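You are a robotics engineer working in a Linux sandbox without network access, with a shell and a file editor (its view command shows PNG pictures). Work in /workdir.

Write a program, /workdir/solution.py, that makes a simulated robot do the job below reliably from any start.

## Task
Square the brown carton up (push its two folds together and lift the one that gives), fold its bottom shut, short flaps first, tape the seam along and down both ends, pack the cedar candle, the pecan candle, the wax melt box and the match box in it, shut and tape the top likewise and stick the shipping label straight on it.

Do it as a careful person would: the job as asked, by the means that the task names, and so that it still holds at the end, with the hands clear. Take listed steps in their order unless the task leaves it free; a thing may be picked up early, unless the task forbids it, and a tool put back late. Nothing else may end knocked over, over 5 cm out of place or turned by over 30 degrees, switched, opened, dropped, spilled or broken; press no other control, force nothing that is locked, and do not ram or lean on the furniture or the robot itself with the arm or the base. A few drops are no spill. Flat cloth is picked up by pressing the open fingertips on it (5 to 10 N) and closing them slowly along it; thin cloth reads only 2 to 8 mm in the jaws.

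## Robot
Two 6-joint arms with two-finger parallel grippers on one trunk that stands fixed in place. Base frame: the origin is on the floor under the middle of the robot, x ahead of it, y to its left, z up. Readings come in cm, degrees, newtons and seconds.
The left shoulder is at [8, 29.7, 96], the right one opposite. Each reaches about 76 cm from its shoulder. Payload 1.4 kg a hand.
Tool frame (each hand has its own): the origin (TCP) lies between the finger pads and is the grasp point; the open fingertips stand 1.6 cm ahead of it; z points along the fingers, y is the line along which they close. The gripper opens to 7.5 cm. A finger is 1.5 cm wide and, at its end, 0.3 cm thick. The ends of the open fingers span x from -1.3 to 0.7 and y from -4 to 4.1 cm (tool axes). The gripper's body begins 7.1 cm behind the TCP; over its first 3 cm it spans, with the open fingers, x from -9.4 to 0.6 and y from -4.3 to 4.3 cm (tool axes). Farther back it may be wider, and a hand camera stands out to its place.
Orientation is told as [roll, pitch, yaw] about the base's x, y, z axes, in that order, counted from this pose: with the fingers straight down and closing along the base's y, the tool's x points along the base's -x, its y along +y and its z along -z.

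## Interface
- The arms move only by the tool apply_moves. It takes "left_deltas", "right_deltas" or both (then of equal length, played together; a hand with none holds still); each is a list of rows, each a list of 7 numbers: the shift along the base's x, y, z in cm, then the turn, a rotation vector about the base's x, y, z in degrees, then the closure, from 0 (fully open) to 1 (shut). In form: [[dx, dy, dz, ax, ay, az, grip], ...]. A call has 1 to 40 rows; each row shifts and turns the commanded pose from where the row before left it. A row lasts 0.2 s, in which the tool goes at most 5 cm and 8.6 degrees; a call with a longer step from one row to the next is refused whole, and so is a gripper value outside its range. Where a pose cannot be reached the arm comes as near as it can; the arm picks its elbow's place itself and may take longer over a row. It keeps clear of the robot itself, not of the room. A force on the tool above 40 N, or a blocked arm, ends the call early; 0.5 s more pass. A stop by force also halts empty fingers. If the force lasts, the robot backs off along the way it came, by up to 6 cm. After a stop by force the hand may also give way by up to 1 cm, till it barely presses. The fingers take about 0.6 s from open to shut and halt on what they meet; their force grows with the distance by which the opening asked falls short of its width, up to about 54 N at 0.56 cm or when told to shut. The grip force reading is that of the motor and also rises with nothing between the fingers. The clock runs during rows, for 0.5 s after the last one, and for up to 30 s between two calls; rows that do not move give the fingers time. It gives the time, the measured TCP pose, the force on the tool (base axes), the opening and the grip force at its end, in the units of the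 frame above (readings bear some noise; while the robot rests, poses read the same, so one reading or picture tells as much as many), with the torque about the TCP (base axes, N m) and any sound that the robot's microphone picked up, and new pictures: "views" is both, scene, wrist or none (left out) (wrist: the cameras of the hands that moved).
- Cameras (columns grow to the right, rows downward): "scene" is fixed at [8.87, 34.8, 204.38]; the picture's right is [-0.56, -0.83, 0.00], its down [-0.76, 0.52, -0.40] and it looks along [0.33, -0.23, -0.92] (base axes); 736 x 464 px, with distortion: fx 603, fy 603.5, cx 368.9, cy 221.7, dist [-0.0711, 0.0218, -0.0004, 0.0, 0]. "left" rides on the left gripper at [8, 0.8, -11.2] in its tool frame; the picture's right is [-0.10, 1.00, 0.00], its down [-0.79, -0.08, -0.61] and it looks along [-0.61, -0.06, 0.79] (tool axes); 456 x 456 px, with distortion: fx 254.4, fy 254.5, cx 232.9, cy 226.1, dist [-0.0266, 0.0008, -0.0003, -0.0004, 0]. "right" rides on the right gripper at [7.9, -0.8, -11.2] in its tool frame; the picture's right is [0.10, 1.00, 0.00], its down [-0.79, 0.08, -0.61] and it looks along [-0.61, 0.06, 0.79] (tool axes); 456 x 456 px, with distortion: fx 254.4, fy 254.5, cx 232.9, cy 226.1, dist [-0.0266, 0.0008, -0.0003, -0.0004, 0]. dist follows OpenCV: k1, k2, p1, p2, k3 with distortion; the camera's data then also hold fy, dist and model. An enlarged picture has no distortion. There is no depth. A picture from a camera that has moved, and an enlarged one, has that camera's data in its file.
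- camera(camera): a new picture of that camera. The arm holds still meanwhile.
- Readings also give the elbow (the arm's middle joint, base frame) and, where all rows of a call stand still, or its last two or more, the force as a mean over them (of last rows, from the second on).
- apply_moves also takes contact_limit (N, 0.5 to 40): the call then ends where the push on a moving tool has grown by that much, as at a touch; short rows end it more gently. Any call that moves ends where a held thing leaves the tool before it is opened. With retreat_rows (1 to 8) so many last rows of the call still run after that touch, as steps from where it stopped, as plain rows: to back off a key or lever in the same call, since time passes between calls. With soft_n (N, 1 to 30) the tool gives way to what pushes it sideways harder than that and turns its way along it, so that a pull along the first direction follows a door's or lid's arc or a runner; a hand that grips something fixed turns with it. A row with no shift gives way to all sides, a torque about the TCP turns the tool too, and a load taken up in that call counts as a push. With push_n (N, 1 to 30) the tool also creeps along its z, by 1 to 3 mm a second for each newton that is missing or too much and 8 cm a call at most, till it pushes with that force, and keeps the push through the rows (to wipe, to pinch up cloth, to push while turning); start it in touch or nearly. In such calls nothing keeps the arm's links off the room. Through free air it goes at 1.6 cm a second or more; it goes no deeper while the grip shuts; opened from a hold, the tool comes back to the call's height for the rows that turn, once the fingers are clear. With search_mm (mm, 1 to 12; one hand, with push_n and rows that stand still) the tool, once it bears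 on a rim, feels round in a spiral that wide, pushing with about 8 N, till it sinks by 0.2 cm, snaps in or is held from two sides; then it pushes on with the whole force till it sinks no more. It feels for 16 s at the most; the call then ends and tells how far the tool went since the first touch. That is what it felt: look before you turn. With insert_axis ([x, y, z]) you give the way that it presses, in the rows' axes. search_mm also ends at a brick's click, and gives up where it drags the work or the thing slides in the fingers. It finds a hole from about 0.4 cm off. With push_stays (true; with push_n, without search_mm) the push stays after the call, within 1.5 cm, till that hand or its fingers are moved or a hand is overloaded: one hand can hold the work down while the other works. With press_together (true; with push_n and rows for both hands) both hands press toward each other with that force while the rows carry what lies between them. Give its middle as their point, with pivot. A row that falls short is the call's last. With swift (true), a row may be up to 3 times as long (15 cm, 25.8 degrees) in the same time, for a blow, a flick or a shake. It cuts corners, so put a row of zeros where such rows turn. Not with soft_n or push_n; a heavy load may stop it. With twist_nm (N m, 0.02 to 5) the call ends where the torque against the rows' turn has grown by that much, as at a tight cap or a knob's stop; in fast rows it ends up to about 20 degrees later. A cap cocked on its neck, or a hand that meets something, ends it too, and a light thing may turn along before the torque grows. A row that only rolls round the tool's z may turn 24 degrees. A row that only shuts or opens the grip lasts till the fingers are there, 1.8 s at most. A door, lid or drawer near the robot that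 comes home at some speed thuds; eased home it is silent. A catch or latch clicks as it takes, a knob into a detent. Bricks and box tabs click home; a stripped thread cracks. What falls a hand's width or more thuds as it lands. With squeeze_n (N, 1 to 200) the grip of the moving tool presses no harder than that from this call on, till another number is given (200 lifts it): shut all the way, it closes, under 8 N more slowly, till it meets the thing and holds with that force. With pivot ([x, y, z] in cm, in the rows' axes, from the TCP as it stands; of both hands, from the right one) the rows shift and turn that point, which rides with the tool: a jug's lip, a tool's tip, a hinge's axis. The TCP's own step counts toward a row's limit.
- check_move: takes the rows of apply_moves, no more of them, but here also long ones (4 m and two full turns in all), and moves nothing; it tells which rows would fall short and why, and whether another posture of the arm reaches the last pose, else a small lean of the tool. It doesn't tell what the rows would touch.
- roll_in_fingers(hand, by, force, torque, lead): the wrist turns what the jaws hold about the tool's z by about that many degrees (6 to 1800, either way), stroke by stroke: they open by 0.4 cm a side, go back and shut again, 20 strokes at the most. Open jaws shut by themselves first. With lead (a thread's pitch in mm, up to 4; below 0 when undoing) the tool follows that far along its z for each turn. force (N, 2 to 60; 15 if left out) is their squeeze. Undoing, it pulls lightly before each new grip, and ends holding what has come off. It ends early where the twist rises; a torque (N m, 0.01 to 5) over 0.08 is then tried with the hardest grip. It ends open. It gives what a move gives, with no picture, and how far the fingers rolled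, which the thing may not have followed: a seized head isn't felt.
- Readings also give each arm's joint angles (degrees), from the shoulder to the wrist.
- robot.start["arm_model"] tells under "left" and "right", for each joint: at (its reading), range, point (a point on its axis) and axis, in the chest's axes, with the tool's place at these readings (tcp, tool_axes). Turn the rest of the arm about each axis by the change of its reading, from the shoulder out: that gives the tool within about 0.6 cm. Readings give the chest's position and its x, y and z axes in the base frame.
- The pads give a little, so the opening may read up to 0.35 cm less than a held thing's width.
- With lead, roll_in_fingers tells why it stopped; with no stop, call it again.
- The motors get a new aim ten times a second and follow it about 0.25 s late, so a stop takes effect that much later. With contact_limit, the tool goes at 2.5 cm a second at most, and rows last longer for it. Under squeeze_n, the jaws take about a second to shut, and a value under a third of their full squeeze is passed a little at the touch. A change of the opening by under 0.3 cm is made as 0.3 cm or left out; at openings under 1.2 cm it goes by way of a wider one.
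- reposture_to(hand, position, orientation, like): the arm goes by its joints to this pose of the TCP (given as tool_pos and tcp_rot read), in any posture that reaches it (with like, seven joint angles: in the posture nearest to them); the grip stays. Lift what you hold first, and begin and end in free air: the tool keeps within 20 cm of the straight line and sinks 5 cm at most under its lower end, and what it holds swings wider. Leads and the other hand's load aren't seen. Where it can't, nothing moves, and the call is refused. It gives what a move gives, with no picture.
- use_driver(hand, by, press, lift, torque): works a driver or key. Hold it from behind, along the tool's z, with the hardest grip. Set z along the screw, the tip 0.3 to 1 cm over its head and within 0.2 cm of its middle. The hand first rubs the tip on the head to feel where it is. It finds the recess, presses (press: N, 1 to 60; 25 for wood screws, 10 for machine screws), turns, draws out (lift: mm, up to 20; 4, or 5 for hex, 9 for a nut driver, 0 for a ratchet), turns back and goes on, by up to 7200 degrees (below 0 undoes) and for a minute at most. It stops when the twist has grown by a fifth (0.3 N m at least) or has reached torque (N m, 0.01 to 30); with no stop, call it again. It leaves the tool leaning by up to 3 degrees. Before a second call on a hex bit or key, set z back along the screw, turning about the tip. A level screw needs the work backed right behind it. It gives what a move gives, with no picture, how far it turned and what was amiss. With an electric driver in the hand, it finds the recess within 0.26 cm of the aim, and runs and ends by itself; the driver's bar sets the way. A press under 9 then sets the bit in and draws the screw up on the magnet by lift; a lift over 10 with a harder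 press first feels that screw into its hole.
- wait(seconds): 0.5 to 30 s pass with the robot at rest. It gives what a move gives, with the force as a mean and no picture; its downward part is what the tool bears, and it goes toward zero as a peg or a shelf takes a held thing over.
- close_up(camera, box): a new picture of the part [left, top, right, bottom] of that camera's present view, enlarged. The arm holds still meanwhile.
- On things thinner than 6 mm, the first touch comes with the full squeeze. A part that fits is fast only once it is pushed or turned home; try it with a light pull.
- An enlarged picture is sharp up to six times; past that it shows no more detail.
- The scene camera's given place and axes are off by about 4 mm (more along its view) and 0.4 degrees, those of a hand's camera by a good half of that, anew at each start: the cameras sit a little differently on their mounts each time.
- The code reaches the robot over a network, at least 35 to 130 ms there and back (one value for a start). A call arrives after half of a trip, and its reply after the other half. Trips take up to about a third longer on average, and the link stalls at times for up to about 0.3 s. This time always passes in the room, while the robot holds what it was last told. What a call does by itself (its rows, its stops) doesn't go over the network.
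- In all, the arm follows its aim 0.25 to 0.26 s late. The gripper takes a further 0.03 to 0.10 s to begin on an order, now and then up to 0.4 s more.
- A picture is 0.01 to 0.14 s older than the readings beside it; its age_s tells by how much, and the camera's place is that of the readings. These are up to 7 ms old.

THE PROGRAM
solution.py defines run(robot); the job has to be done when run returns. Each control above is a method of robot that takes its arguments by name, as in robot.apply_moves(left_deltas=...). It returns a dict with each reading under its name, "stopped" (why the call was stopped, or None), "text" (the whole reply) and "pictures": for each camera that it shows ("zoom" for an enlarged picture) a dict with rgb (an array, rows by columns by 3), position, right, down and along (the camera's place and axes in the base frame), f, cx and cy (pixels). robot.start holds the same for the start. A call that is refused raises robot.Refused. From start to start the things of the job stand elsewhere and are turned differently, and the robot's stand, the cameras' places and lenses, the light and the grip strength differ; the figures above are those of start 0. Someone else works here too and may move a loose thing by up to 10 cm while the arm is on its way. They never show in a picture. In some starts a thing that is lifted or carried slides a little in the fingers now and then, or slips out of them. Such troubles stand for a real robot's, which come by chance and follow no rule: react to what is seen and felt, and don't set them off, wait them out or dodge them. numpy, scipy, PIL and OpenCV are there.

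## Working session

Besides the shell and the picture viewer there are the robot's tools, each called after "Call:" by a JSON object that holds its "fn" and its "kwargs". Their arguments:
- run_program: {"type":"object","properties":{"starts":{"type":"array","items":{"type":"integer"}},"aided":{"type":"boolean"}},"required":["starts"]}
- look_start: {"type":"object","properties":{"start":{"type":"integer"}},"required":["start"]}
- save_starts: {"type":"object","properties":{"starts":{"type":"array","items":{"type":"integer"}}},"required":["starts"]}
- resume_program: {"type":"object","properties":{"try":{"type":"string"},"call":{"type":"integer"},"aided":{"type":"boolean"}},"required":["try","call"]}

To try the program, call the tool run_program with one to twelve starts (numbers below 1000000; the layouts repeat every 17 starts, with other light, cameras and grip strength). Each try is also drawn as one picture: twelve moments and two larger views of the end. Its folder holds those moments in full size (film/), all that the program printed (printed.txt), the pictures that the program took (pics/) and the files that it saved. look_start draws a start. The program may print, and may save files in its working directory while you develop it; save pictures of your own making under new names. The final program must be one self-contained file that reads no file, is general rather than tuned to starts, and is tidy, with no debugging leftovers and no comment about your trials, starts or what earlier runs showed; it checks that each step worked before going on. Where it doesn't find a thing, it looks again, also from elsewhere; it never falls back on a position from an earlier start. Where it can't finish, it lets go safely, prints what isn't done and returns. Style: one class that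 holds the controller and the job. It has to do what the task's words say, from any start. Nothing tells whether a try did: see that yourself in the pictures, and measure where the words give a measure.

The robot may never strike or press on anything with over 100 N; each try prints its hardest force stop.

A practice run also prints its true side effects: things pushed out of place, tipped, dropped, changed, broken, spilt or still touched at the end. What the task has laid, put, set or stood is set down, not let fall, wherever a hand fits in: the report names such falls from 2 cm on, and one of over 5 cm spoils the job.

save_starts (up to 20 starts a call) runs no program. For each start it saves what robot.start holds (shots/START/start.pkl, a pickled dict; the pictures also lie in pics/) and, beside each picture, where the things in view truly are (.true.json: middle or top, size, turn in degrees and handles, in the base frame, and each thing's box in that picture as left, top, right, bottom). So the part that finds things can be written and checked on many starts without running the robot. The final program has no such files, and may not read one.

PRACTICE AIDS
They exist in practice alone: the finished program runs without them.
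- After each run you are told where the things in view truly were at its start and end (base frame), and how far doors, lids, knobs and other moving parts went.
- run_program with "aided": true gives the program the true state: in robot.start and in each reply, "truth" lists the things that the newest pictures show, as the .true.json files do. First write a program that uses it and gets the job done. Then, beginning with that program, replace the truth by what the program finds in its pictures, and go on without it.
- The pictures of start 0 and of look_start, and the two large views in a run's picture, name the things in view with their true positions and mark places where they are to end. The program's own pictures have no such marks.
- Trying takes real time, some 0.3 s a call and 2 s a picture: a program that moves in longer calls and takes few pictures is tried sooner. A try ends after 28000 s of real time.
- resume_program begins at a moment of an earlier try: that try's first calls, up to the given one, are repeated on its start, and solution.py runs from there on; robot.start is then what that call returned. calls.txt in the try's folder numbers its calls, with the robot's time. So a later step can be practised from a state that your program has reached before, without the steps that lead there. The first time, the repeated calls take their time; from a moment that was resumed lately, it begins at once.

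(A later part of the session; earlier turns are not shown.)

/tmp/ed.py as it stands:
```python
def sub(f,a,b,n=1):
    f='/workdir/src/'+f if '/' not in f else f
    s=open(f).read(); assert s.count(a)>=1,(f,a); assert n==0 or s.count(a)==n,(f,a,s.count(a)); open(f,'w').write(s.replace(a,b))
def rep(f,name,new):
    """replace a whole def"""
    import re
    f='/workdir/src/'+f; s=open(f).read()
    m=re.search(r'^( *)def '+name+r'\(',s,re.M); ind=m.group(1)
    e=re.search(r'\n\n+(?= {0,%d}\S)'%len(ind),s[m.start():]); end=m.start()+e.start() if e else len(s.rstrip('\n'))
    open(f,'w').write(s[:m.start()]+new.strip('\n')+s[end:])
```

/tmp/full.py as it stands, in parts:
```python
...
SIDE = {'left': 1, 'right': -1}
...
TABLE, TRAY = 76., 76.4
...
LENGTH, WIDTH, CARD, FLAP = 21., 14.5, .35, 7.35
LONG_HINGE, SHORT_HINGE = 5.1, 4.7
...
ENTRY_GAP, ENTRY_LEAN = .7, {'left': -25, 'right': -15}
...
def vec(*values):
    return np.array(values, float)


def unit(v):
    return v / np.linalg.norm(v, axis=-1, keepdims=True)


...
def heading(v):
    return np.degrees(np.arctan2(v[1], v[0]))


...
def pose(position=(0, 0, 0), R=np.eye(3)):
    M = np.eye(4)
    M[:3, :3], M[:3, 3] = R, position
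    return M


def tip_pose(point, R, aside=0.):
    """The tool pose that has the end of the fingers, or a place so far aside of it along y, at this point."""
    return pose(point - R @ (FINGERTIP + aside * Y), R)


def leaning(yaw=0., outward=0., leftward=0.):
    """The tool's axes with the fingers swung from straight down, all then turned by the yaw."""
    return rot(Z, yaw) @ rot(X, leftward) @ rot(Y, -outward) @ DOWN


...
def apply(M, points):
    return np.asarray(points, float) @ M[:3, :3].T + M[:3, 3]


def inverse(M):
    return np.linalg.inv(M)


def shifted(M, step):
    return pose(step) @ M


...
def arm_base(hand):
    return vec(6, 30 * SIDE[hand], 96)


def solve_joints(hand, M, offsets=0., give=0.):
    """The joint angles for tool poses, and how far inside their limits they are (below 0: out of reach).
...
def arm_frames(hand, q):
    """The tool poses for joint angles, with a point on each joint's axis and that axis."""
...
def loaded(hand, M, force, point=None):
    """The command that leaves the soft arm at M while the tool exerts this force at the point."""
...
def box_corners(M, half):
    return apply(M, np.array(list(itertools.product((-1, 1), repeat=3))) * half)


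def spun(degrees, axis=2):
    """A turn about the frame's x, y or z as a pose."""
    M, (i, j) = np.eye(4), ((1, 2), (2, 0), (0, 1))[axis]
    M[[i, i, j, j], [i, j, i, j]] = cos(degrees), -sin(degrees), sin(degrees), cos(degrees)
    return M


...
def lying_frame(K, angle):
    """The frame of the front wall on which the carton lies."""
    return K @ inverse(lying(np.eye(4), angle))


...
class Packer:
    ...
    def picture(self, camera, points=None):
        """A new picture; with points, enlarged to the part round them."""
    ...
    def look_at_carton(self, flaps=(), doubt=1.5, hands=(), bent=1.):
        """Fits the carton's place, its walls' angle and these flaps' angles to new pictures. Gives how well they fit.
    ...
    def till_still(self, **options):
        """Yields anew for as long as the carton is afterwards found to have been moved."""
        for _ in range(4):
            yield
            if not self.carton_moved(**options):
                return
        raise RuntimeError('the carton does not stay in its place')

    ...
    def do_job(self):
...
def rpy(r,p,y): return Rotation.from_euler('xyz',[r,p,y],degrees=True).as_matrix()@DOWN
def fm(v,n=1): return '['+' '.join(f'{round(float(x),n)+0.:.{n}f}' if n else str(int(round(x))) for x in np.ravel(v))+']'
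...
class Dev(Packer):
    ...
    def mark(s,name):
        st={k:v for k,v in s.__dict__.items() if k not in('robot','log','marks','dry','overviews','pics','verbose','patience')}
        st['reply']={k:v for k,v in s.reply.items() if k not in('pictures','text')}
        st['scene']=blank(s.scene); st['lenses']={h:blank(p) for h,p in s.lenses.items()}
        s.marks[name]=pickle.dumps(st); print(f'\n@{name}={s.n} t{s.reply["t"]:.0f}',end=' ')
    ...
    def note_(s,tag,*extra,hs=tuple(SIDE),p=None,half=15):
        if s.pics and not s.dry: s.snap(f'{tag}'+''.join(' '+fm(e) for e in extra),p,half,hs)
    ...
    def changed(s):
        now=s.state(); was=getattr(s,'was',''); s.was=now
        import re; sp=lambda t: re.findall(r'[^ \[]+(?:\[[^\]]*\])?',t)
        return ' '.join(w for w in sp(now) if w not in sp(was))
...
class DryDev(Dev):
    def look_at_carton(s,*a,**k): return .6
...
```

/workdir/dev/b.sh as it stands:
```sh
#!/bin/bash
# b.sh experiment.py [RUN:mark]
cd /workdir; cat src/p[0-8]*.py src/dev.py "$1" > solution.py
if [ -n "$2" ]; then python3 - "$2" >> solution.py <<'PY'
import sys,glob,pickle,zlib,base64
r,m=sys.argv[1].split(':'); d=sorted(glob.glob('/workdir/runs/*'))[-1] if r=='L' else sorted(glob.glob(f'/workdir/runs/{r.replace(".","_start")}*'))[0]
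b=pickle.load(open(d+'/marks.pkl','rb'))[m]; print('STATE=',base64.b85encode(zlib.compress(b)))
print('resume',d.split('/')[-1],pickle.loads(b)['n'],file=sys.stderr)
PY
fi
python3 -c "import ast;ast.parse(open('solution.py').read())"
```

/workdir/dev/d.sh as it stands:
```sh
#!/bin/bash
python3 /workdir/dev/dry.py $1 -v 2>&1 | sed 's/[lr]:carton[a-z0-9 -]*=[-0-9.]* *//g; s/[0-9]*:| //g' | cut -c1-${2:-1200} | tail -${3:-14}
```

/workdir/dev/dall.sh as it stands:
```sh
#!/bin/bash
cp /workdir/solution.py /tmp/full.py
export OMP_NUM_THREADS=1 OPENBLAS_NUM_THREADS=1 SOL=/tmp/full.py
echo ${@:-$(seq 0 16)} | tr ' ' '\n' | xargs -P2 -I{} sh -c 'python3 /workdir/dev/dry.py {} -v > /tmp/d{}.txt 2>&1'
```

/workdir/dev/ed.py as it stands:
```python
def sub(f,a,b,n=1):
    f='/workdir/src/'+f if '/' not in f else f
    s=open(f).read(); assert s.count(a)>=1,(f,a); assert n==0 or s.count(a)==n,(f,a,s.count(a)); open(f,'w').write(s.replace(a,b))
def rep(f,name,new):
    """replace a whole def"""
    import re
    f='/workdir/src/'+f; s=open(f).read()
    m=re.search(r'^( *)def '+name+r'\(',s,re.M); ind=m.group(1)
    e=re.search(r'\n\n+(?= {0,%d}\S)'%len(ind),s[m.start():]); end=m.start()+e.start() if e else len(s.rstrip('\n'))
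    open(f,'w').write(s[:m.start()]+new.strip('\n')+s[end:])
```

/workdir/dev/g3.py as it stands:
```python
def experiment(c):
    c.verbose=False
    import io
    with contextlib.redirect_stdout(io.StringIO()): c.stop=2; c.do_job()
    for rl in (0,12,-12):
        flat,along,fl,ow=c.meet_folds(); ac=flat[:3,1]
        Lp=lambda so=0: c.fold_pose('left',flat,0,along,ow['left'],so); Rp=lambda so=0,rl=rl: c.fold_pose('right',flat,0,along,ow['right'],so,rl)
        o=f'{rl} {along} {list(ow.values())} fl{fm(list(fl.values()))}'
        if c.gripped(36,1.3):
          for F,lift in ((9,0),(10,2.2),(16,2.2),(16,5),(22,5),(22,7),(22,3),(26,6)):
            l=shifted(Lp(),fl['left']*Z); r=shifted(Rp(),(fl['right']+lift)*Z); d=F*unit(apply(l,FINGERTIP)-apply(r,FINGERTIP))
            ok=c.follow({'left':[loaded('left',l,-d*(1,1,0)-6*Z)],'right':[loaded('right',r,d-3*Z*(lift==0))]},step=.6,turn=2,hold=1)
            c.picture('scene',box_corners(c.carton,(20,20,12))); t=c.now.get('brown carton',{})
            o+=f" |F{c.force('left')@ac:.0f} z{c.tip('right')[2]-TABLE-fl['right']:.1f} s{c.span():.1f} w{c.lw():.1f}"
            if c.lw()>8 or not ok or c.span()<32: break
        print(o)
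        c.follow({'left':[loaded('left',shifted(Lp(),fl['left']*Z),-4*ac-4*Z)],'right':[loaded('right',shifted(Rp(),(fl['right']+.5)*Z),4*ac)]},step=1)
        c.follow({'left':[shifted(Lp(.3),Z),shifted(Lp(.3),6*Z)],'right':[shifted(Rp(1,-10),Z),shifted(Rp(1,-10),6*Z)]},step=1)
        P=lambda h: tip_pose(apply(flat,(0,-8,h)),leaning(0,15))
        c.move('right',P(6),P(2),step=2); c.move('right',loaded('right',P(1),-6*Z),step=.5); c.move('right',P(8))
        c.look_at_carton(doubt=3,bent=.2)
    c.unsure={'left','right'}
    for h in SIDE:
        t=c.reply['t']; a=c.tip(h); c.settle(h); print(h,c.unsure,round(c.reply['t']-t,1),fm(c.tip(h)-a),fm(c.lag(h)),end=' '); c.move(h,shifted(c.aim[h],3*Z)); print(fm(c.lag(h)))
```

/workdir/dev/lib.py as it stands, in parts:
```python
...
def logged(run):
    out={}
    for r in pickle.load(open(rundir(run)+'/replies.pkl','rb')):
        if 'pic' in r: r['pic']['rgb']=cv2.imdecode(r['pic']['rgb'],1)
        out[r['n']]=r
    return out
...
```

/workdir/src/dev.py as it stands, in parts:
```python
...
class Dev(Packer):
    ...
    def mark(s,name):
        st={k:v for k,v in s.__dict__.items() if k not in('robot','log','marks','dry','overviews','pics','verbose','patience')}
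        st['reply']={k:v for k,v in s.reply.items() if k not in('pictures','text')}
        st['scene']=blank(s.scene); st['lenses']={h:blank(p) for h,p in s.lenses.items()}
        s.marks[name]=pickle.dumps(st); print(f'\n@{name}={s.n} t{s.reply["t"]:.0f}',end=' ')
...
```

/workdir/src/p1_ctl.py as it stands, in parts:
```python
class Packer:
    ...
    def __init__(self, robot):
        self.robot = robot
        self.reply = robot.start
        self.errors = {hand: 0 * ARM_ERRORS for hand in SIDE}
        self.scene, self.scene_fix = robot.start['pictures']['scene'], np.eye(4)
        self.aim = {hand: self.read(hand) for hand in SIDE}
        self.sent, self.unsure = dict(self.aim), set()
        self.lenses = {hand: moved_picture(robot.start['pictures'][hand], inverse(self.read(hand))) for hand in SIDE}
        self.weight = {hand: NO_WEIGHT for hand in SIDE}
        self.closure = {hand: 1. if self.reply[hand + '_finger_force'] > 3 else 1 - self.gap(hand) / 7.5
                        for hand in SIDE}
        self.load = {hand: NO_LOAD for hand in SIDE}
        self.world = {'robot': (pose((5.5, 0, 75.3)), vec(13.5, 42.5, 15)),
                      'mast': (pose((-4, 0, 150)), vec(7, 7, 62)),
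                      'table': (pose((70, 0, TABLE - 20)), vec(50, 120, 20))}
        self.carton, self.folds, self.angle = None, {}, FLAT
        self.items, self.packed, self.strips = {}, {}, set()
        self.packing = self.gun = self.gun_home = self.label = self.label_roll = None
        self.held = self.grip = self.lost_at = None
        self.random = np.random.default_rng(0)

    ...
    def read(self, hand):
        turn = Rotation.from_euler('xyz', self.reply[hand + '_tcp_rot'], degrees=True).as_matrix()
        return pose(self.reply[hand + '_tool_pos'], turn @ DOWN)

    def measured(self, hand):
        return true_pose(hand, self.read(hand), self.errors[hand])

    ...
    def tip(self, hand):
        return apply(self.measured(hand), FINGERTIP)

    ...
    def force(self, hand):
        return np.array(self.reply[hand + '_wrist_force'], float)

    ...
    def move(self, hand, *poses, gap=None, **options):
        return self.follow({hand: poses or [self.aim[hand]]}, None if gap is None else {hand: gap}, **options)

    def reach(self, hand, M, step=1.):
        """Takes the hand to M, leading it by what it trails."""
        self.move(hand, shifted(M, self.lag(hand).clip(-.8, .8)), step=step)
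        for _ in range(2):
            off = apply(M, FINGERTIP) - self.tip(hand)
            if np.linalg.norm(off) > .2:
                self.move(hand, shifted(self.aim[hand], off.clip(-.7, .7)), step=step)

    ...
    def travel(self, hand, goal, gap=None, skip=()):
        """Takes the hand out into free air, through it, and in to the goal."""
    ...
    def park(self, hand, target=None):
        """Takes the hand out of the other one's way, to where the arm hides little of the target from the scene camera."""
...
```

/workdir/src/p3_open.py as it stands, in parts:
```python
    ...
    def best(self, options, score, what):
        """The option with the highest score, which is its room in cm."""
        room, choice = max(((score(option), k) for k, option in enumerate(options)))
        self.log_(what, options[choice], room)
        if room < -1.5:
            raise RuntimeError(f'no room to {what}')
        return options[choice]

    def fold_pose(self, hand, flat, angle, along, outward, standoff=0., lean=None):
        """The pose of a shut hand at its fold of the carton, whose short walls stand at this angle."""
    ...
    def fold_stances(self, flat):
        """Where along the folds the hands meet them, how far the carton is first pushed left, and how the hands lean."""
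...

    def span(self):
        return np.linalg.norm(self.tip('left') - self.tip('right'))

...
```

View /workdir/shots/1/pics/000_scene.png

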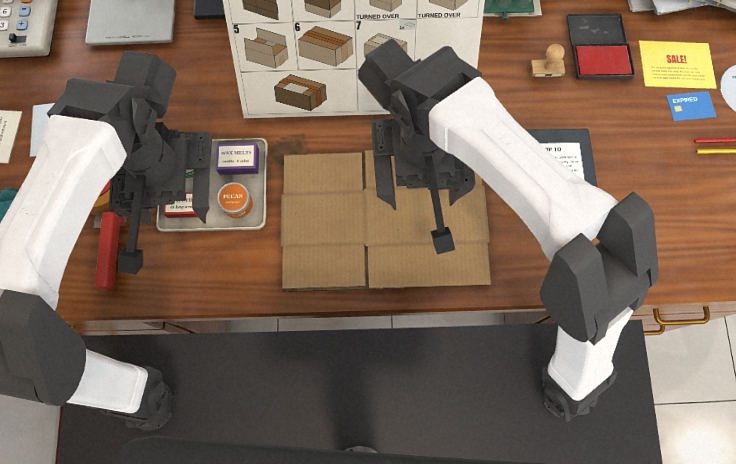

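```bash
cd /workdir && python - <<'E'
exec(open('dev/lib.py').read())
L=logged('074.1'); r=L[21]; h='right'
M=pose(r[h+'_tool_pos'],rpy(*r[h+'_tcp_rot'])); q=solve_joints(h,M)[0]; print(q, apply(M,(8.7,-.8,-11.8)), arm_frames(h,q)[1], [(k,v) for k,v in r.items() if 'reach' in k])
E
cat src/p4_turn.py src/p5_fold.py
```

```text
[  3.6  -38.89 127.24  62.3   22.12 -15.68] [ 12.57 -31.77  99.43] [[  6.   -30.    96.  ]
 [  8.   -29.87  96.  ]
 [ -8.55 -30.91 116.55]
 [ 16.61 -29.33 117.28]
 [ 20.23 -29.11 110.83]
 [ 20.23 -29.11 110.83]] [('right hand out of reach, approached as far as the arm can', "row 11 (row 11: the arm would meet the robot's body; short by 0.4 cm and 8.0 degrees)")]

    # ---- turning the carton

    def pinch_pose(self, hand, K, grip, lean, swing, standoff=0.):
        """The pose of a shut hand whose fingertips meet a short wall at the grip (y, z in the carton's frame)."""
        side = SIDE[hand]
        R = rot(Z, heading(K[:3, 0]) - 90) @ rot(Y, -swing) @ rot(X, -side * lean) @ DOWN
        return tip_pose(apply(K, (side * (LENGTH / 2 + CARD + .2 + standoff), *grip)), R)

    def pinch_path(self, hand, way, grip, style):
        """The hand's poses along the carton's way. Style: its lean off the wall, its swing at first and at last."""
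        lean, first, last = style
        return [self.pinch_pose(hand, K, grip, lean, swing) for K, swing in zip(way, np.linspace(first, last, len(way)))]

    def pinch_style(self, hand, way, grip):
        """The most room that the hand has along the carton's way, and the style that gives it and helps the turn."""
        styles = np.array(list(itertools.product((32, 40, 50), *[range(-30, 61, 15)] * 2)))
        ends = lambda style: [self.pinch_pose(hand, K, grip, style[0], swing, 3) for K, swing in zip(way[[0, -1]], style[1:])]
        paths = [[first, *self.pinch_path(hand, way, grip, style), last] for style in styles for first, last in [ends(style)]]
        room = np.minimum(self.rooms(hand, paths, 0, ['carton'], give=5)[0], 2)
        turn = wrap(np.diff([heading((K[2, 2], K[2, 1])) for K in way])).sum()
        score = room - .008 * np.abs(styles[:, 1] - styles[:, 2] - turn) - np.abs(styles - (40, 15, 15)) @ (.02, .002, .002)
        return room[score.argmax()], styles[score.argmax()]

    def carry(self, goal, grip, lift=1.):
        """Takes the carton between two fingertips, on which it can turn, and sets it down at the goal."""
        corners = plate_corners(carton_plates(np.eye(4), self.folds))
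        off = lambda hand, K, end, standoff: self.pinch_pose(hand, K, grip, style[hand][0], style[hand][end], standoff)
        for _ in self.till_still():
            found = {hand: self.pinch_style(hand, carry_path(self.carton, goal, corners, lift, 5), grip) for hand in SIDE}
            style = {hand: found[hand][1] for hand in SIDE}
            self.log_('pinch', list(style.values()), [found[hand][0] for hand in SIDE])
            if min(room for room, _ in found.values()) < -1.5:
                raise RuntimeError('no room to hold the carton')
            for hand in SIDE:
                self.travel(hand, off(hand, self.carton, 1, 3), gap=0)
        K = self.carton
        way = carry_path(K, goal, corners, lift)
        self.follow({hand: [off(hand, K, 1, 1)] for hand in SIDE}, step=1)
        lags = {hand: self.lag(hand) - K[:3, 0] * (self.lag(hand) @ K[:3, 0]) for hand in SIDE}
        paths = {hand: [loaded(hand, shifted(M, lags[hand]), -SIDE[hand] * PINCH * at[:3, 0])
                        for at, M in zip(way, self.pinch_path(hand, way, grip, style[hand]))] for hand in SIDE}
        self.follow({hand: [shifted(off(hand, K, 1, 0), lags[hand]), paths[hand][0]] for hand in SIDE}, step=.8, hold=2)
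        self.note_('held', self.span())
        if self.gripped(LENGTH + 1.1, 1.2):
            for part in (slice(1, 4), slice(4, 7), slice(7, 10), slice(10, 12)):
                self.follow({hand: path[part] for hand, path in paths.items()}, step=1, turn=3, hold=1)
                self.note_(part.stop)
            self.follow({hand: [shifted(path[-1], -.4 * Z)] for hand, path in paths.items()}, step=.5, hold=2)
            self.note_('down')
            self.follow({hand: [off(hand, goal, 2, 3.5)] for hand in SIDE}, step=.8)
            self.place_carton(goal)
        else:
            self.follow({hand: [off(hand, K, 1, 3.5)] for hand in SIDE}, step=.8)

    def see_tumbled(self, before):
        """Finds the carton where it was set down, or else between there and where it was, whichever way up."""
        expected, angle, found = self.carton, self.angle, []
        if self.look_at_carton(doubt=4, bent=3) > GOOD_FIT:
            return
        upright = [K @ spun(-90 * quarters(K), 0) for K in (before, expected)]
        for share, turns in itertools.product((1, 0), range(4)):
            self.place_carton(standing(blend(*upright, share) @ spun(90 * turns, 0), self.folds), angle=angle)
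            found.append((self.look_at_carton(doubt=10, bent=3), self.carton, self.angle))
        quality, K, angle = max(found, key=lambda sight: sight[0])
        self.place_carton(K, angle=angle)
        if quality < GOOD_FIT - .1:
            raise RuntimeError('the carton is lost from sight')

    def stand_carton(self, goal, slack=2.5):
        """Brings the carton to this pose: a quarter turn at a time, and then by sliding it."""
        for _ in range(7):
            K, turns = self.carton, (quarters(goal) - quarters(self.carton)) % 4
            if turns == 2:
                halfway = blend(K @ spun(180, 0), goal, .5)
                step = self.best([standing(shifted(halfway, (x, 0, 0)) @ spun(turn, 0), self.folds) for turn in (90, -90)
                                  for x in (-4, -2, 0, 2, 4)], self.carton_room, 'turn the carton over')
            elif turns or np.linalg.norm(apply(K, np.diag((10, 7, 7))) - apply(goal, np.diag((10, 7, 7))), axis=1).max() > slack:
                step = goal
            else:
                return
            self.carry(step, 3 * step[2, 1:3] if turns else (0, 2), lift=min(turns, 1))
            self.see_tumbled(K)
        raise RuntimeError('the carton does not come to stand in its place')

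    def carton_room(self, K, folds=None):
        """How much room the carton has at this pose, from the things round it and from the table's edge."""
        points = plate_points(carton_plates(K, self.folds if folds is None else folds))
        return min(self.clear_of(points), points[:, 0].min() - self.edge + (4 if quarters(K) == 2 else 6))

    # ---- folding the flaps

    def folding_styles(self, flap, angles):
        """For each hand: how much room it has to take this flap through these angles, and in which style."""
        (wall, end), K = flap, self.carton
        half, name = WALLS[wall] / 2 - 2, f'carton {wall} {end}'
        styles = np.array(list(itertools.product(np.linspace(-half, half, 7), range(0, 360, 10), (0, 5, 10), (5, 12, 20), (-20, 0, 20))))
        styles = styles[np.abs(cos(styles[:, 1])) > .45]
        paths = np.stack([palm_pose(K, end, wall, styles, angle) for angle in (angles[0], *angles)], 1)
        paths[:, 0, 2, 3] += 3
        touched = [carton_plates(K, {flap: angle})[name] for angle in (angles[0], *angles)]
        cost = np.abs(styles - (0, 0, 3, 8, 0)) @ (.04, 0, .03, .02, .01) + .6 * sin(styles[:, 1]) ** 2
        scores = {hand: np.minimum(self.rooms(hand, paths, 0, [name], touched, 6)[0], 1.2) - cost for hand in SIDE}
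        return {hand: (score.max(), styles[score.argmax()]) for hand, score in scores.items()}

    def fold(self, flap):
        """Lays the fingers flat on a flap's edge and strokes it over, pressing so that the carton stays in place."""
        wall, end = flap
        angles = np.linspace(self.folds.get(flap, 0), 84, 6)
        palm = lambda angle: palm_pose(self.carton, end, wall, style, angle)
        for _ in self.till_still():
            found = self.folding_styles(flap, angles)
            hand = max(SIDE, key=lambda hand: found[hand][0])
            room, style = found[hand]
            self.log_(f'fold {wall} {hand}', style, [found[hand][0] for hand in SIDE])
            if room < -2:
                raise RuntimeError(f'no room to fold the {wall} flap')
            self.park(OTHER[hand], self.carton[:3, 3])
            self.travel(hand, shifted(palm(angles[0]), 3 * Z), gap=0)
        inward = (self.carton @ flap_frame(wall, end))[:3, 1]
        self.move(hand, shifted(palm(angles[0]), 1.3 * Z), step=1)
        offset = self.lag(hand) * (.7, .7, 0)
        for angle in angles:
            push = WALLS[wall] / LENGTH * np.interp(angle, [0, 20, 60], [13, 14, 9])
            slant = np.interp(angle, [0, 20, 45, 85], [5, 15, 15, 0])
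            at = shifted(palm(angle), offset)
            self.move(hand, loaded(hand, at, push * (inward * sin(slant) - Z * cos(slant)), apply(at, PALM)), step=.6, turn=3)
            self.note_(int(angle), hs=[hand])
        self.move(hand, palm(70), palm(55), shifted(palm(40), 2 * Z), step=1.2)
        self.place_carton(self.carton, {flap: 46})
        self.look_at_carton([flap], doubt=3)

    def creasing_pose(self, flap, style, depth, middle):
        """The pose of a hand astride a wall. Style: the place along the wall, the lean along it and at first across it, the roll."""
        along, lean, across, roll = style
        R = spun(across * np.interp(depth, [-8, CREASE_DEPTH], [1, .15]), 0) @ spun(lean, 1) @ pose(R=DOWN) @ spun(roll)
        return self.carton @ flap_frame(*flap) @ tip_pose(vec(along, middle, -depth), R[:3, :3])

    def crease(self, flap):
        """Pinches a half-folded flap against the inside of its wall, so that it springs back no farther than level."""
        styles = np.array(list(itertools.product(np.arange(-4, 5), np.arange(-35, 36, 7), (-25, -12, 0, 12, 25), (0, 180))))
        stages = (-8, .8), (-5.5, .8), (-1, 1.6), (CREASE_DEPTH, 1.6), (CREASE_DEPTH, .4)
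        for _ in self.till_still():
            paths = [[self.creasing_pose(flap, style, *stage) for stage in stages] for style in styles]
            scores = {hand: np.minimum(self.rooms(hand, paths, 4, ('carton left', 'carton right'))[0], 2)
                      - np.abs(styles) @ (.03, .01, .01, 0) for hand in SIDE}
            hand = max(SIDE, key=lambda hand: scores[hand].max() + .3 * SIDE[hand] * np.sign(paths[0][0][1, 3] - self.carton[1, 3]))
            style = styles[scores[hand].argmax()]
            self.log_(f'crease {hand}', style, [scores[hand].max() for hand in SIDE])
            self.park(OTHER[hand], self.carton[:3, 3])
            self.travel(hand, self.creasing_pose(flap, style, *stages[0]), gap=6)
        above, near, level, down, pinched = (self.creasing_pose(flap, style, *stage) for stage in stages)
        self.move(hand, near, step=1.5)
        lag = self.lag(hand)
        self.move(hand, *(loaded(hand, shifted(M, lag), -5 * Z) for M in (level, down)), step=.8)
        self.note_('astride', hs=[hand])
        for _ in range(3):
            if self.move(hand, loaded(hand, shifted(pinched, lag), -5 * Z), gap=0, step=.3, hold=5, squeeze_n=25):
                break
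        self.note_('pinched', hs=[hand])
        creased = .55 < self.gap(hand) < 1.6
        self.move(hand, shifted(down, lag), gap=6, step=.4)
        self.move(hand, above, step=1.5)
        if creased:
            self.place_carton(self.carton, {flap: 90})
        self.look_at_carton([flap] * (not creased), doubt=3)

    def fold_shut(self, end):
        """Stands the carton with this end up, and folds that end's flaps in, the short ones first."""
        place = self.work_place(end)
        for wall in ('left', 'right', *LONG_WALLS):
            flap = (wall, end)
            for enough in (35,) * 6 if wall in LONG_WALLS else (80, 80, 80, 75, 65, 65):
                if self.folds.get(flap, 0) > enough:
                    break
                self.stand_carton(place, 2.5 if wall == 'left' and flap not in self.folds else 6)
                (self.fold if self.folds.get(flap, 0) <= 35 else self.crease)(flap)
            else:
                raise RuntimeError(f'the {wall} flap does not stay folded')
```

```bash
cd /workdir && pkill -f dall.sh; pkill -f dry.py; for i in 4 5 6 7 8; do [ -s /tmp/d$i.txt ] && grep -h '^s1=' /tmp/d$i.txt | cut -c1-260; done; python - <<'E'
exec(open('dev/ed.py').read())
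sub('p1_ctl.py',"""                      'mast': (pose((-4, 0, 150)), vec(7, 7, 62)),
""","""                      'mast': (pose((-4, 0, 150)), vec(7, 7, 62)),
                      **{hand + ' shoulder': (pose(arm_base(hand) + X), vec(5, 5, 4.5)) for hand in SIDE},
""")
sub('p3_open.py',"""    def span(self):""",'''    def rim_pose(self, flat, inward, height, lean=15):
        """The pose of the shut left hand beside the near edge of the carton's upper layer, where the lower one stands out."""
        point = apply(flat, (inward - SHORT_HINGE - FLAP - .3, -2.3, height))
        return tip_pose(point, leaning(heading(flat[:, 0]), lean) @ spun(90)[:3, :3])

    def hold_lower_layer(self):
        """Nudges the upper layer's edge with the left fingertips, and so brings them down on the rim of the lower one."""
        def room(inward, lean):
            return min(1.5, self.room('left', [self.rim_pose(flat, inward, z, lean) for z in (5, 0)], 0, ('arm', 'table', 'carton')))

        for _ in self.till_still(hands=['left'], bent=.2):
            flat = lying_frame(self.carton, self.angle)
            lean = self.best((15, 10, 5, 0, -5), lambda lean: room(-1.3, lean) + lean / 100, 'reach the rim')
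            nudged = self.best((.6, 1.6, 2.6, 3.6), lambda inward: room(inward, 15) - inward / 3, 'hold the rim')
            self.travel('left', self.rim_pose(flat, -1.3, 5, lean), gap=0)
        flat = lying_frame(self.carton, self.angle)
        self.reach('left', self.rim_pose(flat, -1.3, 2, lean))
        self.move('left', loaded('left', shifted(self.aim['left'], -2 * Z), -5 * Z), step=.45, hold=2)
        floor = self.tip('left')[2] - TABLE
        self.reach('left', self.rim_pose(flat, -1.3, floor + .75, lean), step=.6)
        for inward in nudged + vec(0, .7, 1.4):
            self.reach('left', self.rim_pose(flat, inward, floor + .7), step=.5)
            self.note_('nudged', apply(inverse(flat), self.tip('left')) - floor * Z, hs=['left'])
            lowered = shifted(self.aim['left'], .3 * flat[:3, 0] - .4 * Z)
            self.move('left', lowered, loaded('left', lowered, 1.5 * flat[:3, 0] - 7 * Z), step=.4, hold=2)
            height = self.tip('left')[2] - TABLE - floor
            self.note_('pinned', apply(inverse(flat), self.tip('left')) - floor * Z, height * 10, hs=['left'])
            if height > .12:
                return height < .6
            self.move('left', shifted(lowered, .8 * Z), step=.6)
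        return False

    def loosen_creases(self):
        """Holds the lower layer down and lifts the right fold, since folds that lie in one line do not give to a push."""
        self.park('right', self.carton[:3, 3])
        if self.hold_lower_layer():
            self.look_at_carton(doubt=4, hands=['left'], bent=.2)
            flat = lying_frame(self.carton, self.angle)
            along, _, outward = self.fold_stances(flat)
            at = lambda angle, standoff=0., lean=None: self.fold_pose('right', flat, angle, along, outward['right'], standoff, lean)
            entry = at(0, ENTRY_GAP, ENTRY_LEAN['right'])
            self.travel('right', shifted(entry, 5 * Z), gap=0)
            self.reach('right', shifted(entry, 2 * Z))
            self.move('right', shifted(self.aim['right'], -3 * Z), step=.45, hold=2)
            floor = self.tip('right')[2] - TABLE
            pushing = lambda angle, push: loaded('right', shifted(at(angle), floor * Z), push * unit(self.tip('left') - self.tip('right')))
            self.move('right', loaded('right', pushing(0, 5), -2 * Z), step=.6, hold=2)
            self.note_('touch')
            self.move('right', pushing(10, 4.5), step=.7)
            self.note_('10')
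            self.move('right', pushing(20, 4), pushing(30, 3.5), step=.7)
            self.note_('30')
            self.move('right', pushing(15, 1), shifted(at(10, 1, -10), floor * Z), shifted(entry, 6 * Z), step=1)
        self.move('left', shifted(self.measured('left'), 2 * Z - X), shifted(self.measured('left'), 6 * Z - X), step=1)
        self.look_at_carton(doubt=4, hands=SIDE, bent=4)

    def span(self):''')
E
cat > dev/g4.py <<'E'
def experiment(c):
    c.verbose=False
    import io
    with contextlib.redirect_stdout(io.StringIO()): c.stop=2; c.do_job()
    def note(tag,*extra,hs=tuple(SIDE),**k):
        if c.dry: return
        c.picture('left'); c.picture('scene',box_corners(c.carton,(20,20,12))); print(f'#{c.n}',tag,*map(fm,extra),*[fm(c.force(h),0) for h in hs[-1:]],c.changed(),end=' | ')
    c.note_=note; c.changed()
    c.loosen_creases(); print('saw',round(c.angle,1),c.changed()); c.mark('loose'); c.brief=c.brief[2:]
E
dev/b.sh dev/g4.py; sed -i 's/c.verbose=False/c.verbose=c.dry/' dev/g4.py; dev/b.sh dev/g4.py; (dev/d.sh 1 600 5; dev/d.sh 15 600 5) & dev/d.sh 2 600 5;  dev/d.sh 9 600 5; wait
```

```text
s1=0/0 s2=2/0 s3=21/0 s4=92/0 s5=178/0 s6=217/0 s7=233/0 s8=248/0 s9=264/0 s10=336/0 s11=406/0 s12=419/0 s13=439/0 s14=459/0 real 178
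s1=0/0 s2=2/0 s3=19/0 s4=90/0 s5=175/0 s6=217/0 s7=233/0 s8=249/0 s9=264/0 s10=337/0 s11=410/0 s12=424/0 s13=444/0 s14=464/0 real 184
                                                                                        ~~~~~~~~~^^^
  File "<string>", line 2390, in run
  File "<string>", line 2428, in experiment
  File "<string>", line 2299, in mark
AttributeError: Can't get local object 'experiment.<locals>.note'
                                                                                        ~~~~~~~~~^^^
  File "<string>", line 2390, in run
  File "<string>", line 2428, in experiment
  File "<string>", line 2299, in mark
AttributeError: Can't get local object 'experiment.<locals>.note'
  File "<string>", line 2428, in experiment
  File "<string>", line 1424, in loosen_creases
  File "<string>", line 1401, in hold_lower_layer
  File "<string>", line 1324, in best
RuntimeError: no room to reach the rim
                                                                                        ~~~~~~~~~^^^
  File "<string>", line 2390, in run
  File "<string>", line 2428, in experiment
  File "<string>", line 2299, in mark
AttributeError: Can't get local object 'experiment.<locals>.note'
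```

```bash
cd /workdir && sed -i "s/'pics','verbose','patience')/'pics','verbose','patience','note_')/" src/dev.py; dev/b.sh dev/g4.py; (for s in 1 15 7; do echo $s $(dev/d.sh $s 600 12 | grep -a '<\|Error' | cut -c1-200); done) & (for s in 2 9 6; do echo $s $(dev/d.sh $s 600 12 | grep -a '<re\|Error'| cut -c1-200); done); wait
```

```text
1 <reach the rim: [-5] 0.2> <hold the rim: [4] 0.3> saw 2.0
2 <reach the rim: [15] 1.6> <hold the rim: [1] 1.3> saw 2.0
9 <reach the rim: [-5] -1.6> s1=0/0 s2=2/0 real 0 RuntimeError: no room to reach the rim
15 <reach the rim: [15] 1.6> <hold the rim: [1] 1.3> saw 2.0
7 <reach the rim: [5] 1.6> <hold the rim: [1] 1.3> saw 2.0
6 <reach the rim: [-5] 1.3> <hold the rim: [3] 0.6> saw 2.0
```

```bash
cd /workdir && python - <<'E'
exec(open('dev/ed.py').read())
sub('p3_open.py',"leaning(heading(flat[:, 0]), lean) @ spun(90)[:3, :3])","leaning(max(heading(flat[:, 0]), 0), lean) @ spun(90)[:3, :3])")
E
dev/b.sh dev/g4.py; (for s in 8 14; do echo $s $(dev/d.sh $s 600 12 | grep -a '<\|Error' | cut -c1-200); done) & (for s in 9 11; do echo $s $(dev/d.sh $s 600 12 | grep -a '<re\|Error'| cut -c1-200); done); wait
```

```text
9 <reach the rim: [-5] 0.0> <hold the rim: [4] 0.3> saw 2.0
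8 <reach the rim: [0] 1.5> <hold the rim: [2] 1.0> saw 2.0
11 <reach the rim: [5] 1.6> <hold the rim: [1] 1.3> saw 2.0
14 <reach the rim: [-5] 1.4> <hold the rim: [2] 1.0> saw 2.0
```

Call:
{"fn": "run_program", "kwargs": {"starts": [1,4,9], "aided": true}}

```text
start 1: the program ran to its end; ended at 115 s after 82 calls; force stops 0; side effects: none; picture: runs/075_start1/film.png
truly, at the start (base frame, cm): brown carton middle [36.5, 2.2, 76.2], turned -90.0 degrees; cedar candle middle [47.5, 29.5, 78.3], turned -90.0 degrees; brown carton inside top [32.0, 2.2, 83.6], turned -90.0 degrees; pecan candle middle [39.7, 20.5, 78.3], turned -90.0 degrees; wax melt box middle [47.7, 20.5, 77.8], turned -90.0 degrees; match box middle [39.5, 29.6, 77.5], turned -90.0 degrees; shipping label middle [40.9, -34.5, 83.5], turned -90.0 degrees; brown carton back wall middle [36.5, -12.3, 77.1], turned to 178.0 degrees (shut 90.0, open 0.0); brown carton back bottom flap middle [27.7, -12.3, 77.1], turned to 0.0 degrees (shut 90.0, open 0.0); brown carton back top flap middle [45.3, -12.3, 77.1], turned to 0.0 degrees (shut 90.0, open 0.0); order tray middle [43.5, 25.0, 76.6], turned -90.0 degrees; brown carton front bottom flap middle [27.7, 2.2, 76.2], turned to 0.0 degrees (shut 90.0, open 0.0); brown carton left bottom flap middle [28.1, 5.5, 76.8], turned to 0.0 degrees (shut 90.0, open 0.0); brown carton left wall middle [36.5, 5.5, 76.8], turned to 2.0 degrees (shut 90.0, open 0.0); brown carton front top flap middle [45.3, 2.2, 76.2], turned to 0.0 degrees (shut 90.0, open 0.0); brown carton left top flap middle [44.9, 5.5, 76.8], turned to 0.0 degrees (shut 90.0, open 0.0)
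truly, at the end (base frame, cm): brown carton middle [39.1, 2.4, 76.2], turned -92.0 degrees; cedar candle middle [47.5, 29.5, 78.3], turned -90.0 degrees; brown carton inside top [34.7, 2.6, 83.6], turned -92.0 degrees; pecan candle middle [39.7, 20.5, 78.3], turned -90.0 degrees; wax melt box middle [47.7, 20.5, 77.8], turned -90.0 degrees; match box middle [39.5, 29.6, 77.5], turned -90.0 degrees; shipping label middle [40.9, -34.5, 83.5], turned -90.0 degrees; brown carton front bottom flap middle [30.4, 2.7, 76.2], turned to -0.3 degrees (shut 90.0, open 0.0); brown carton left bottom flap middle [30.9, 6.0, 76.8], turned to 0.4 degrees (shut 90.0, open 0.0); label feeder middle [43.5, -34.5, 79.7], turned -90.0 degrees; brown carton back wall middle [38.6, -12.0, 77.1], turned to 178.0 degrees (shut 90.0, open 0.0); brown carton back bottom flap middle [29.9, -11.7, 77.1], turned to 0.0 degrees (shut 90.0, open 0.0); brown carton back top flap middle [47.4, -12.4, 77.0], turned to 0.2 degrees (shut 90.0, open 0.0); brown carton left wall middle [39.3, 5.7, 76.8], turned to 2.0 degrees (shut 90.0, open 0.0); brown carton front top flap middle [47.9, 2.1, 76.2], turned to 0.2 degrees (shut 90.0, open 0.0); brown carton left top flap middle [47.6, 5.4, 76.8], turned to 0.2 degrees (shut 90.0, open 0.0)
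truly, parts that move: brown carton back wall turns from 90 (shut) to 0 (open) degrees: 178 at the start, 178 to 178 on the way, 178 at the end; brown carton back bottom flap turns from 90 (shut) to 0 (open) degrees: 0 at the start, 0 to 0 on the way, 0 at the end; brown carton back top flap turns from 90 (shut) to 0 (open) degrees: 0 at the start, 0 to 0.2 on the way, 0.2 at the end; brown carton front bottom flap turns from 90 (shut) to 0 (open) degrees: 0 at the start, -0.3 to 0 on the way, -0.3 at the end; brown carton left bottom flap turns from 90 (shut) to 0 (open) degrees: 0 at the start, 0 to 0.4 on the way, 0.4 at the end; brown carton left wall turns from 90 (shut) to 0 (open) degrees: 2 at the start, 2 to 2 on the way, 2 at the end; brown carton front top flap turns from 90 (shut) to 0 (open) degrees: 0 at the start, 0 to 0.2 on the way, 0.2 at the end; brown carton left top flap turns from 90 (shut) to 0 (open) degrees: 0 at the start, 0 to 0.2 on the way, 0.2 at the end
#57 nudged [-9.7 -2.4 0.6] [1 -2 0] K[38.7 -5.6 76.6] x87 | #60 pinned [-9.4 -2.5 0.3] [3.5] [-1 0 6] K[38.8 -5.6 76.6] | #71 touch [3 -5 1] K[38.8 -5.5 76.6] | #74 10 [3 -3 -3] K[38.6 -5.2 77.2] tilt[0.00 1.00 0.05] | #77 30 [0 -1 -2] K[38.9 -4.8 76.6] x88 | saw 1.3 K[38.9 -4.9 76.7]

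@loose=82 t115 real 224

start 4: the program ran to its end; ended at 128 s after 76 calls; force stops 0; side effects: none; picture: runs/075_start4/film.png
truly, at the start (base frame, cm): cedar candle middle [57.5, 39.5, 78.3], turned -90.0 degrees; brown carton inside top [44.7, 12.0, 83.6], turned -99.0 degrees; pecan candle middle [49.7, 30.5, 78.3], turned -90.0 degrees; wax melt box middle [57.7, 30.5, 77.8], turned -90.0 degrees; match box middle [49.5, 39.6, 77.5], turned -90.0 degrees; shipping label middle [48.6, -24.2, 83.5], turned -85.0 degrees; brown carton back bottom flap middle [38.1, -1.6, 77.1], turned to 0.0 degrees (shut 90.0, open 0.0); brown carton back wall middle [46.7, -3.0, 77.1], turned to 178.0 degrees (shut 90.0, open 0.0); brown carton front bottom flap middle [40.4, 12.7, 76.2], turned to 0.0 degrees (shut 90.0, open 0.0); brown carton left bottom flap middle [41.3, 15.8, 76.8], turned to 0.0 degrees (shut 90.0, open 0.0); brown carton left wall middle [49.6, 14.5, 76.8], turned to 2.0 degrees (shut 90.0, open 0.0); brown carton back top flap middle [55.4, -4.4, 77.1], turned to 0.0 degrees (shut 90.0, open 0.0); red tape gun middle [47.0, 54.2, 78.9], turned 1.0 degrees; label feeder middle [51.2, -24.0, 79.7], turned -85.0 degrees; teal t-shirt middle [44.1, 73.9, 79.1], its own corners (two of the hem, then the upper outer ends) [[40.9, 72.8, 76.9], [43.5, 72.1, 76.1], [49.9, 65.3, 76.1], [41.4, 83.9, 76.2]], the middle of its top edge [48.5, 75.6, 76.2], 21% lying open; brown carton front top flap middle [57.7, 9.9, 76.2], turned to 0.0 degrees (shut 90.0, open 0.0)
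truly, at the end (base frame, cm): brown carton middle [50.0, 11.2, 76.2], turned -101.0 degrees; cedar candle middle [57.5, 39.5, 78.3], turned -90.0 degrees; brown carton inside top [45.6, 12.1, 83.6], turned -101.0 degrees; pecan candle middle [49.7, 30.5, 78.3], turned -90.0 degrees; wax melt box middle [57.7, 30.5, 77.8], turned -90.0 degrees; match box middle [49.5, 39.6, 77.5], turned -90.0 degrees; shipping label middle [48.6, -24.2, 83.5], turned -85.0 degrees; brown carton front bottom flap middle [41.4, 12.9, 76.2], turned to -0.0 degrees (shut 90.0, open 0.0); brown carton left bottom flap middle [42.4, 16.0, 76.8], turned to 0.4 degrees (shut 90.0, open 0.0); brown carton right bottom flap middle [38.4, -4.6, 76.4], turned to -0.0 degrees (shut 90.0, open 0.0); label feeder middle [51.2, -24.0, 79.7], turned -85.0 degrees; brown carton back wall middle [47.2, -3.0, 77.1], turned to 178.0 degrees (shut 90.0, open 0.0); brown carton back bottom flap middle [38.6, -1.3, 77.1], turned to 0.0 degrees (shut 90.0, open 0.0); brown carton back top flap middle [55.8, -4.7, 77.1], turned to 0.0 degrees (shut 90.0, open 0.0); brown carton left wall middle [50.6, 14.4, 76.8], turned to 2.0 degrees (shut 90.0, open 0.0); brown carton left top flap middle [58.8, 12.8, 76.8], turned to 0.0 degrees (shut 90.0, open 0.0)
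truly, parts that move: brown carton back bottom flap turns from 90 (shut) to 0 (open) degrees: 0 at the start, 0 to 0 on the way, 0 at the end; brown carton back wall turns from 90 (shut) to 0 (open) degrees: 178 at the start, 178 to 178 on the way, 178 at the end; brown carton front bottom flap turns from 90 (shut) to 0 (open) degrees: 0 at the start, 0 to 0 on the way, -0 at the end; brown carton left bottom flap turns from 90 (shut) to 0 (open) degrees: 0 at the start, 0 to 0.5 on the way, 0.4 at the end; brown carton left wall turns from 90 (shut) to 0 (open) degrees: 2 at the start, 2 to 2 on the way, 2 at the end; brown carton back top flap turns from 90 (shut) to 0 (open) degrees: 0 at the start, 0 to 0 on the way, 0 at the end; brown carton front top flap turns from 90 (shut) to 0 (open) degrees: 0 at the start, 0 to 0 on the way, 0 at the end; brown carton left top flap turns from 90 (shut) to 0 (open) degrees: 0 at the start, 0 to 0 on the way, 0 at the end
#53 nudged [-11.7 -2.2 0.8] [-2 2 1] K[48.4 4.0 76.6] x79 | #56 pinned [-11.7 -2.1 0.4] [3.7] [-3 2 8] K[48.5 3.9 76.6] | #65 touch [1 -4 4] K[48.6 4.0 76.6] | #68 10 [1 -3 -2]  | #71 30 [0 0 -1] K[48.6 4.1 76.6] | saw 1.6 K[48.6 4.1 76.7]

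@loose=76 t128 real 252

start 9: the program ran to its end; ended at 0 s after 4 calls; force stops 0; side effects: none; picture: runs/075_start9/film.png
truly, at the start (base frame, cm): brown carton middle [36.5, 6.6, 76.2], turned -102.0 degrees; cedar candle middle [45.5, 34.4, 78.3], turned -91.0 degrees; brown carton inside top [32.1, 7.5, 83.6], turned -102.0 degrees; pecan candle middle [37.5, 25.6, 78.3], turned -91.0 degrees; wax melt box middle [45.5, 25.4, 77.8], turned -91.0 degrees; match box middle [37.5, 34.7, 77.5], turned -91.0 degrees; shipping label middle [39.3, -30.5, 83.5], turned -116.0 degrees; brown carton back bottom flap middle [25.0, -5.8, 77.1], turned to 0.0 degrees (shut 90.0, open 0.0); brown carton back wall middle [33.6, -7.6, 77.1], turned to 178.0 degrees (shut 90.0, open 0.0); brown carton front bottom flap middle [27.9, 8.4, 76.2], turned to 0.0 degrees (shut 90.0, open 0.0); brown carton left bottom flap middle [29.0, 11.5, 76.8], turned to 0.0 degrees (shut 90.0, open 0.0); brown carton back top flap middle [42.2, -9.3, 77.1], turned to 0.0 degrees (shut 90.0, open 0.0); brown carton left wall middle [37.2, 9.8, 76.8], turned to 2.0 degrees (shut 90.0, open 0.0); order tray middle [41.4, 30.0, 76.6], turned -91.0 degrees; brown carton front top flap middle [45.1, 4.9, 76.2], turned to 0.0 degrees (shut 90.0, open 0.0); brown carton left top flap middle [45.4, 8.1, 76.8], turned to 0.0 degrees (shut 90.0, open 0.0)
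truly, at the end (base frame, cm): brown carton middle [36.5, 6.6, 76.2], turned -102.0 degrees; cedar candle middle [45.5, 34.4, 78.3], turned -91.0 degrees; brown carton inside top [32.1, 7.5, 83.6], turned -102.0 degrees; pecan candle middle [37.5, 25.6, 78.3], turned -91.0 degrees; wax melt box middle [45.5, 25.4, 77.8], turned -91.0 degrees; match box middle [37.5, 34.7, 77.5], turned -91.0 degrees; shipping label middle [39.3, -30.5, 83.5], turned -116.0 degrees; brown carton back bottom flap middle [25.0, -5.8, 77.1], turned to 0.0 degrees (shut 90.0, open 0.0); brown carton back wall middle [33.6, -7.6, 77.1], turned to 178.0 degrees (shut 90.0, open 0.0); brown carton front bottom flap middle [27.9, 8.4, 76.2], turned to 0.0 degrees (shut 90.0, open 0.0); brown carton left bottom flap middle [29.0, 11.5, 76.8], turned to 0.0 degrees (shut 90.0, open 0.0); brown carton back top flap middle [42.2, -9.3, 77.1], turned to 0.0 degrees (shut 90.0, open 0.0); brown carton left wall middle [37.2, 9.8, 76.8], turned to 2.0 degrees (shut 90.0, open 0.0); order tray middle [41.4, 30.0, 76.6], turned -91.0 degrees; brown carton front top flap middle [45.1, 4.9, 76.2], turned to 0.0 degrees (shut 90.0, open 0.0); brown carton left top flap middle [45.4, 8.1, 76.8], turned to 0.0 degrees (shut 90.0, open 0.0)
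truly, parts that move: brown carton back bottom flap turns from 90 (shut) to 0 (open) degrees: 0 at the start, 0 to 0 on the way, 0 at the end; brown carton back wall turns from 90 (shut) to 0 (open) degrees: 178 at the start, 178 to 178 on the way, 178 at the end; brown carton front bottom flap turns from 90 (shut) to 0 (open) degrees: 0 at the start, 0 to 0 on the way, 0 at the end; brown carton left bottom flap turns from 90 (shut) to 0 (open) degrees: 0 at the start, 0 to 0 on the way, 0 at the end; brown carton back top flap turns from 90 (shut) to 0 (open) degrees: 0 at the start, 0 to 0 on the way, 0 at the end; brown carton left wall turns from 90 (shut) to 0 (open) degrees: 2 at the start, 2 to 2 on the way, 2 at the end; brown carton front top flap turns from 90 (shut) to 0 (open) degrees: 0 at the start, 0 to 0 on the way, 0 at the end; brown carton left top flap turns from 90 (shut) to 0 (open) degrees: 0 at the start, 0 to 0 on the way, 0 at the end
[#1 Ref -0.0013333333333334085 is not a number from 0 to 1] [#2 Ref -0.0013333333333334085 is not a number from 0 to 1] [#3 Ref -0.0013333333333334085 is not a number from 0 to 1] [#4 Ref -0.0013333333333334085 is not a number from 0 to 1] real 1
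```

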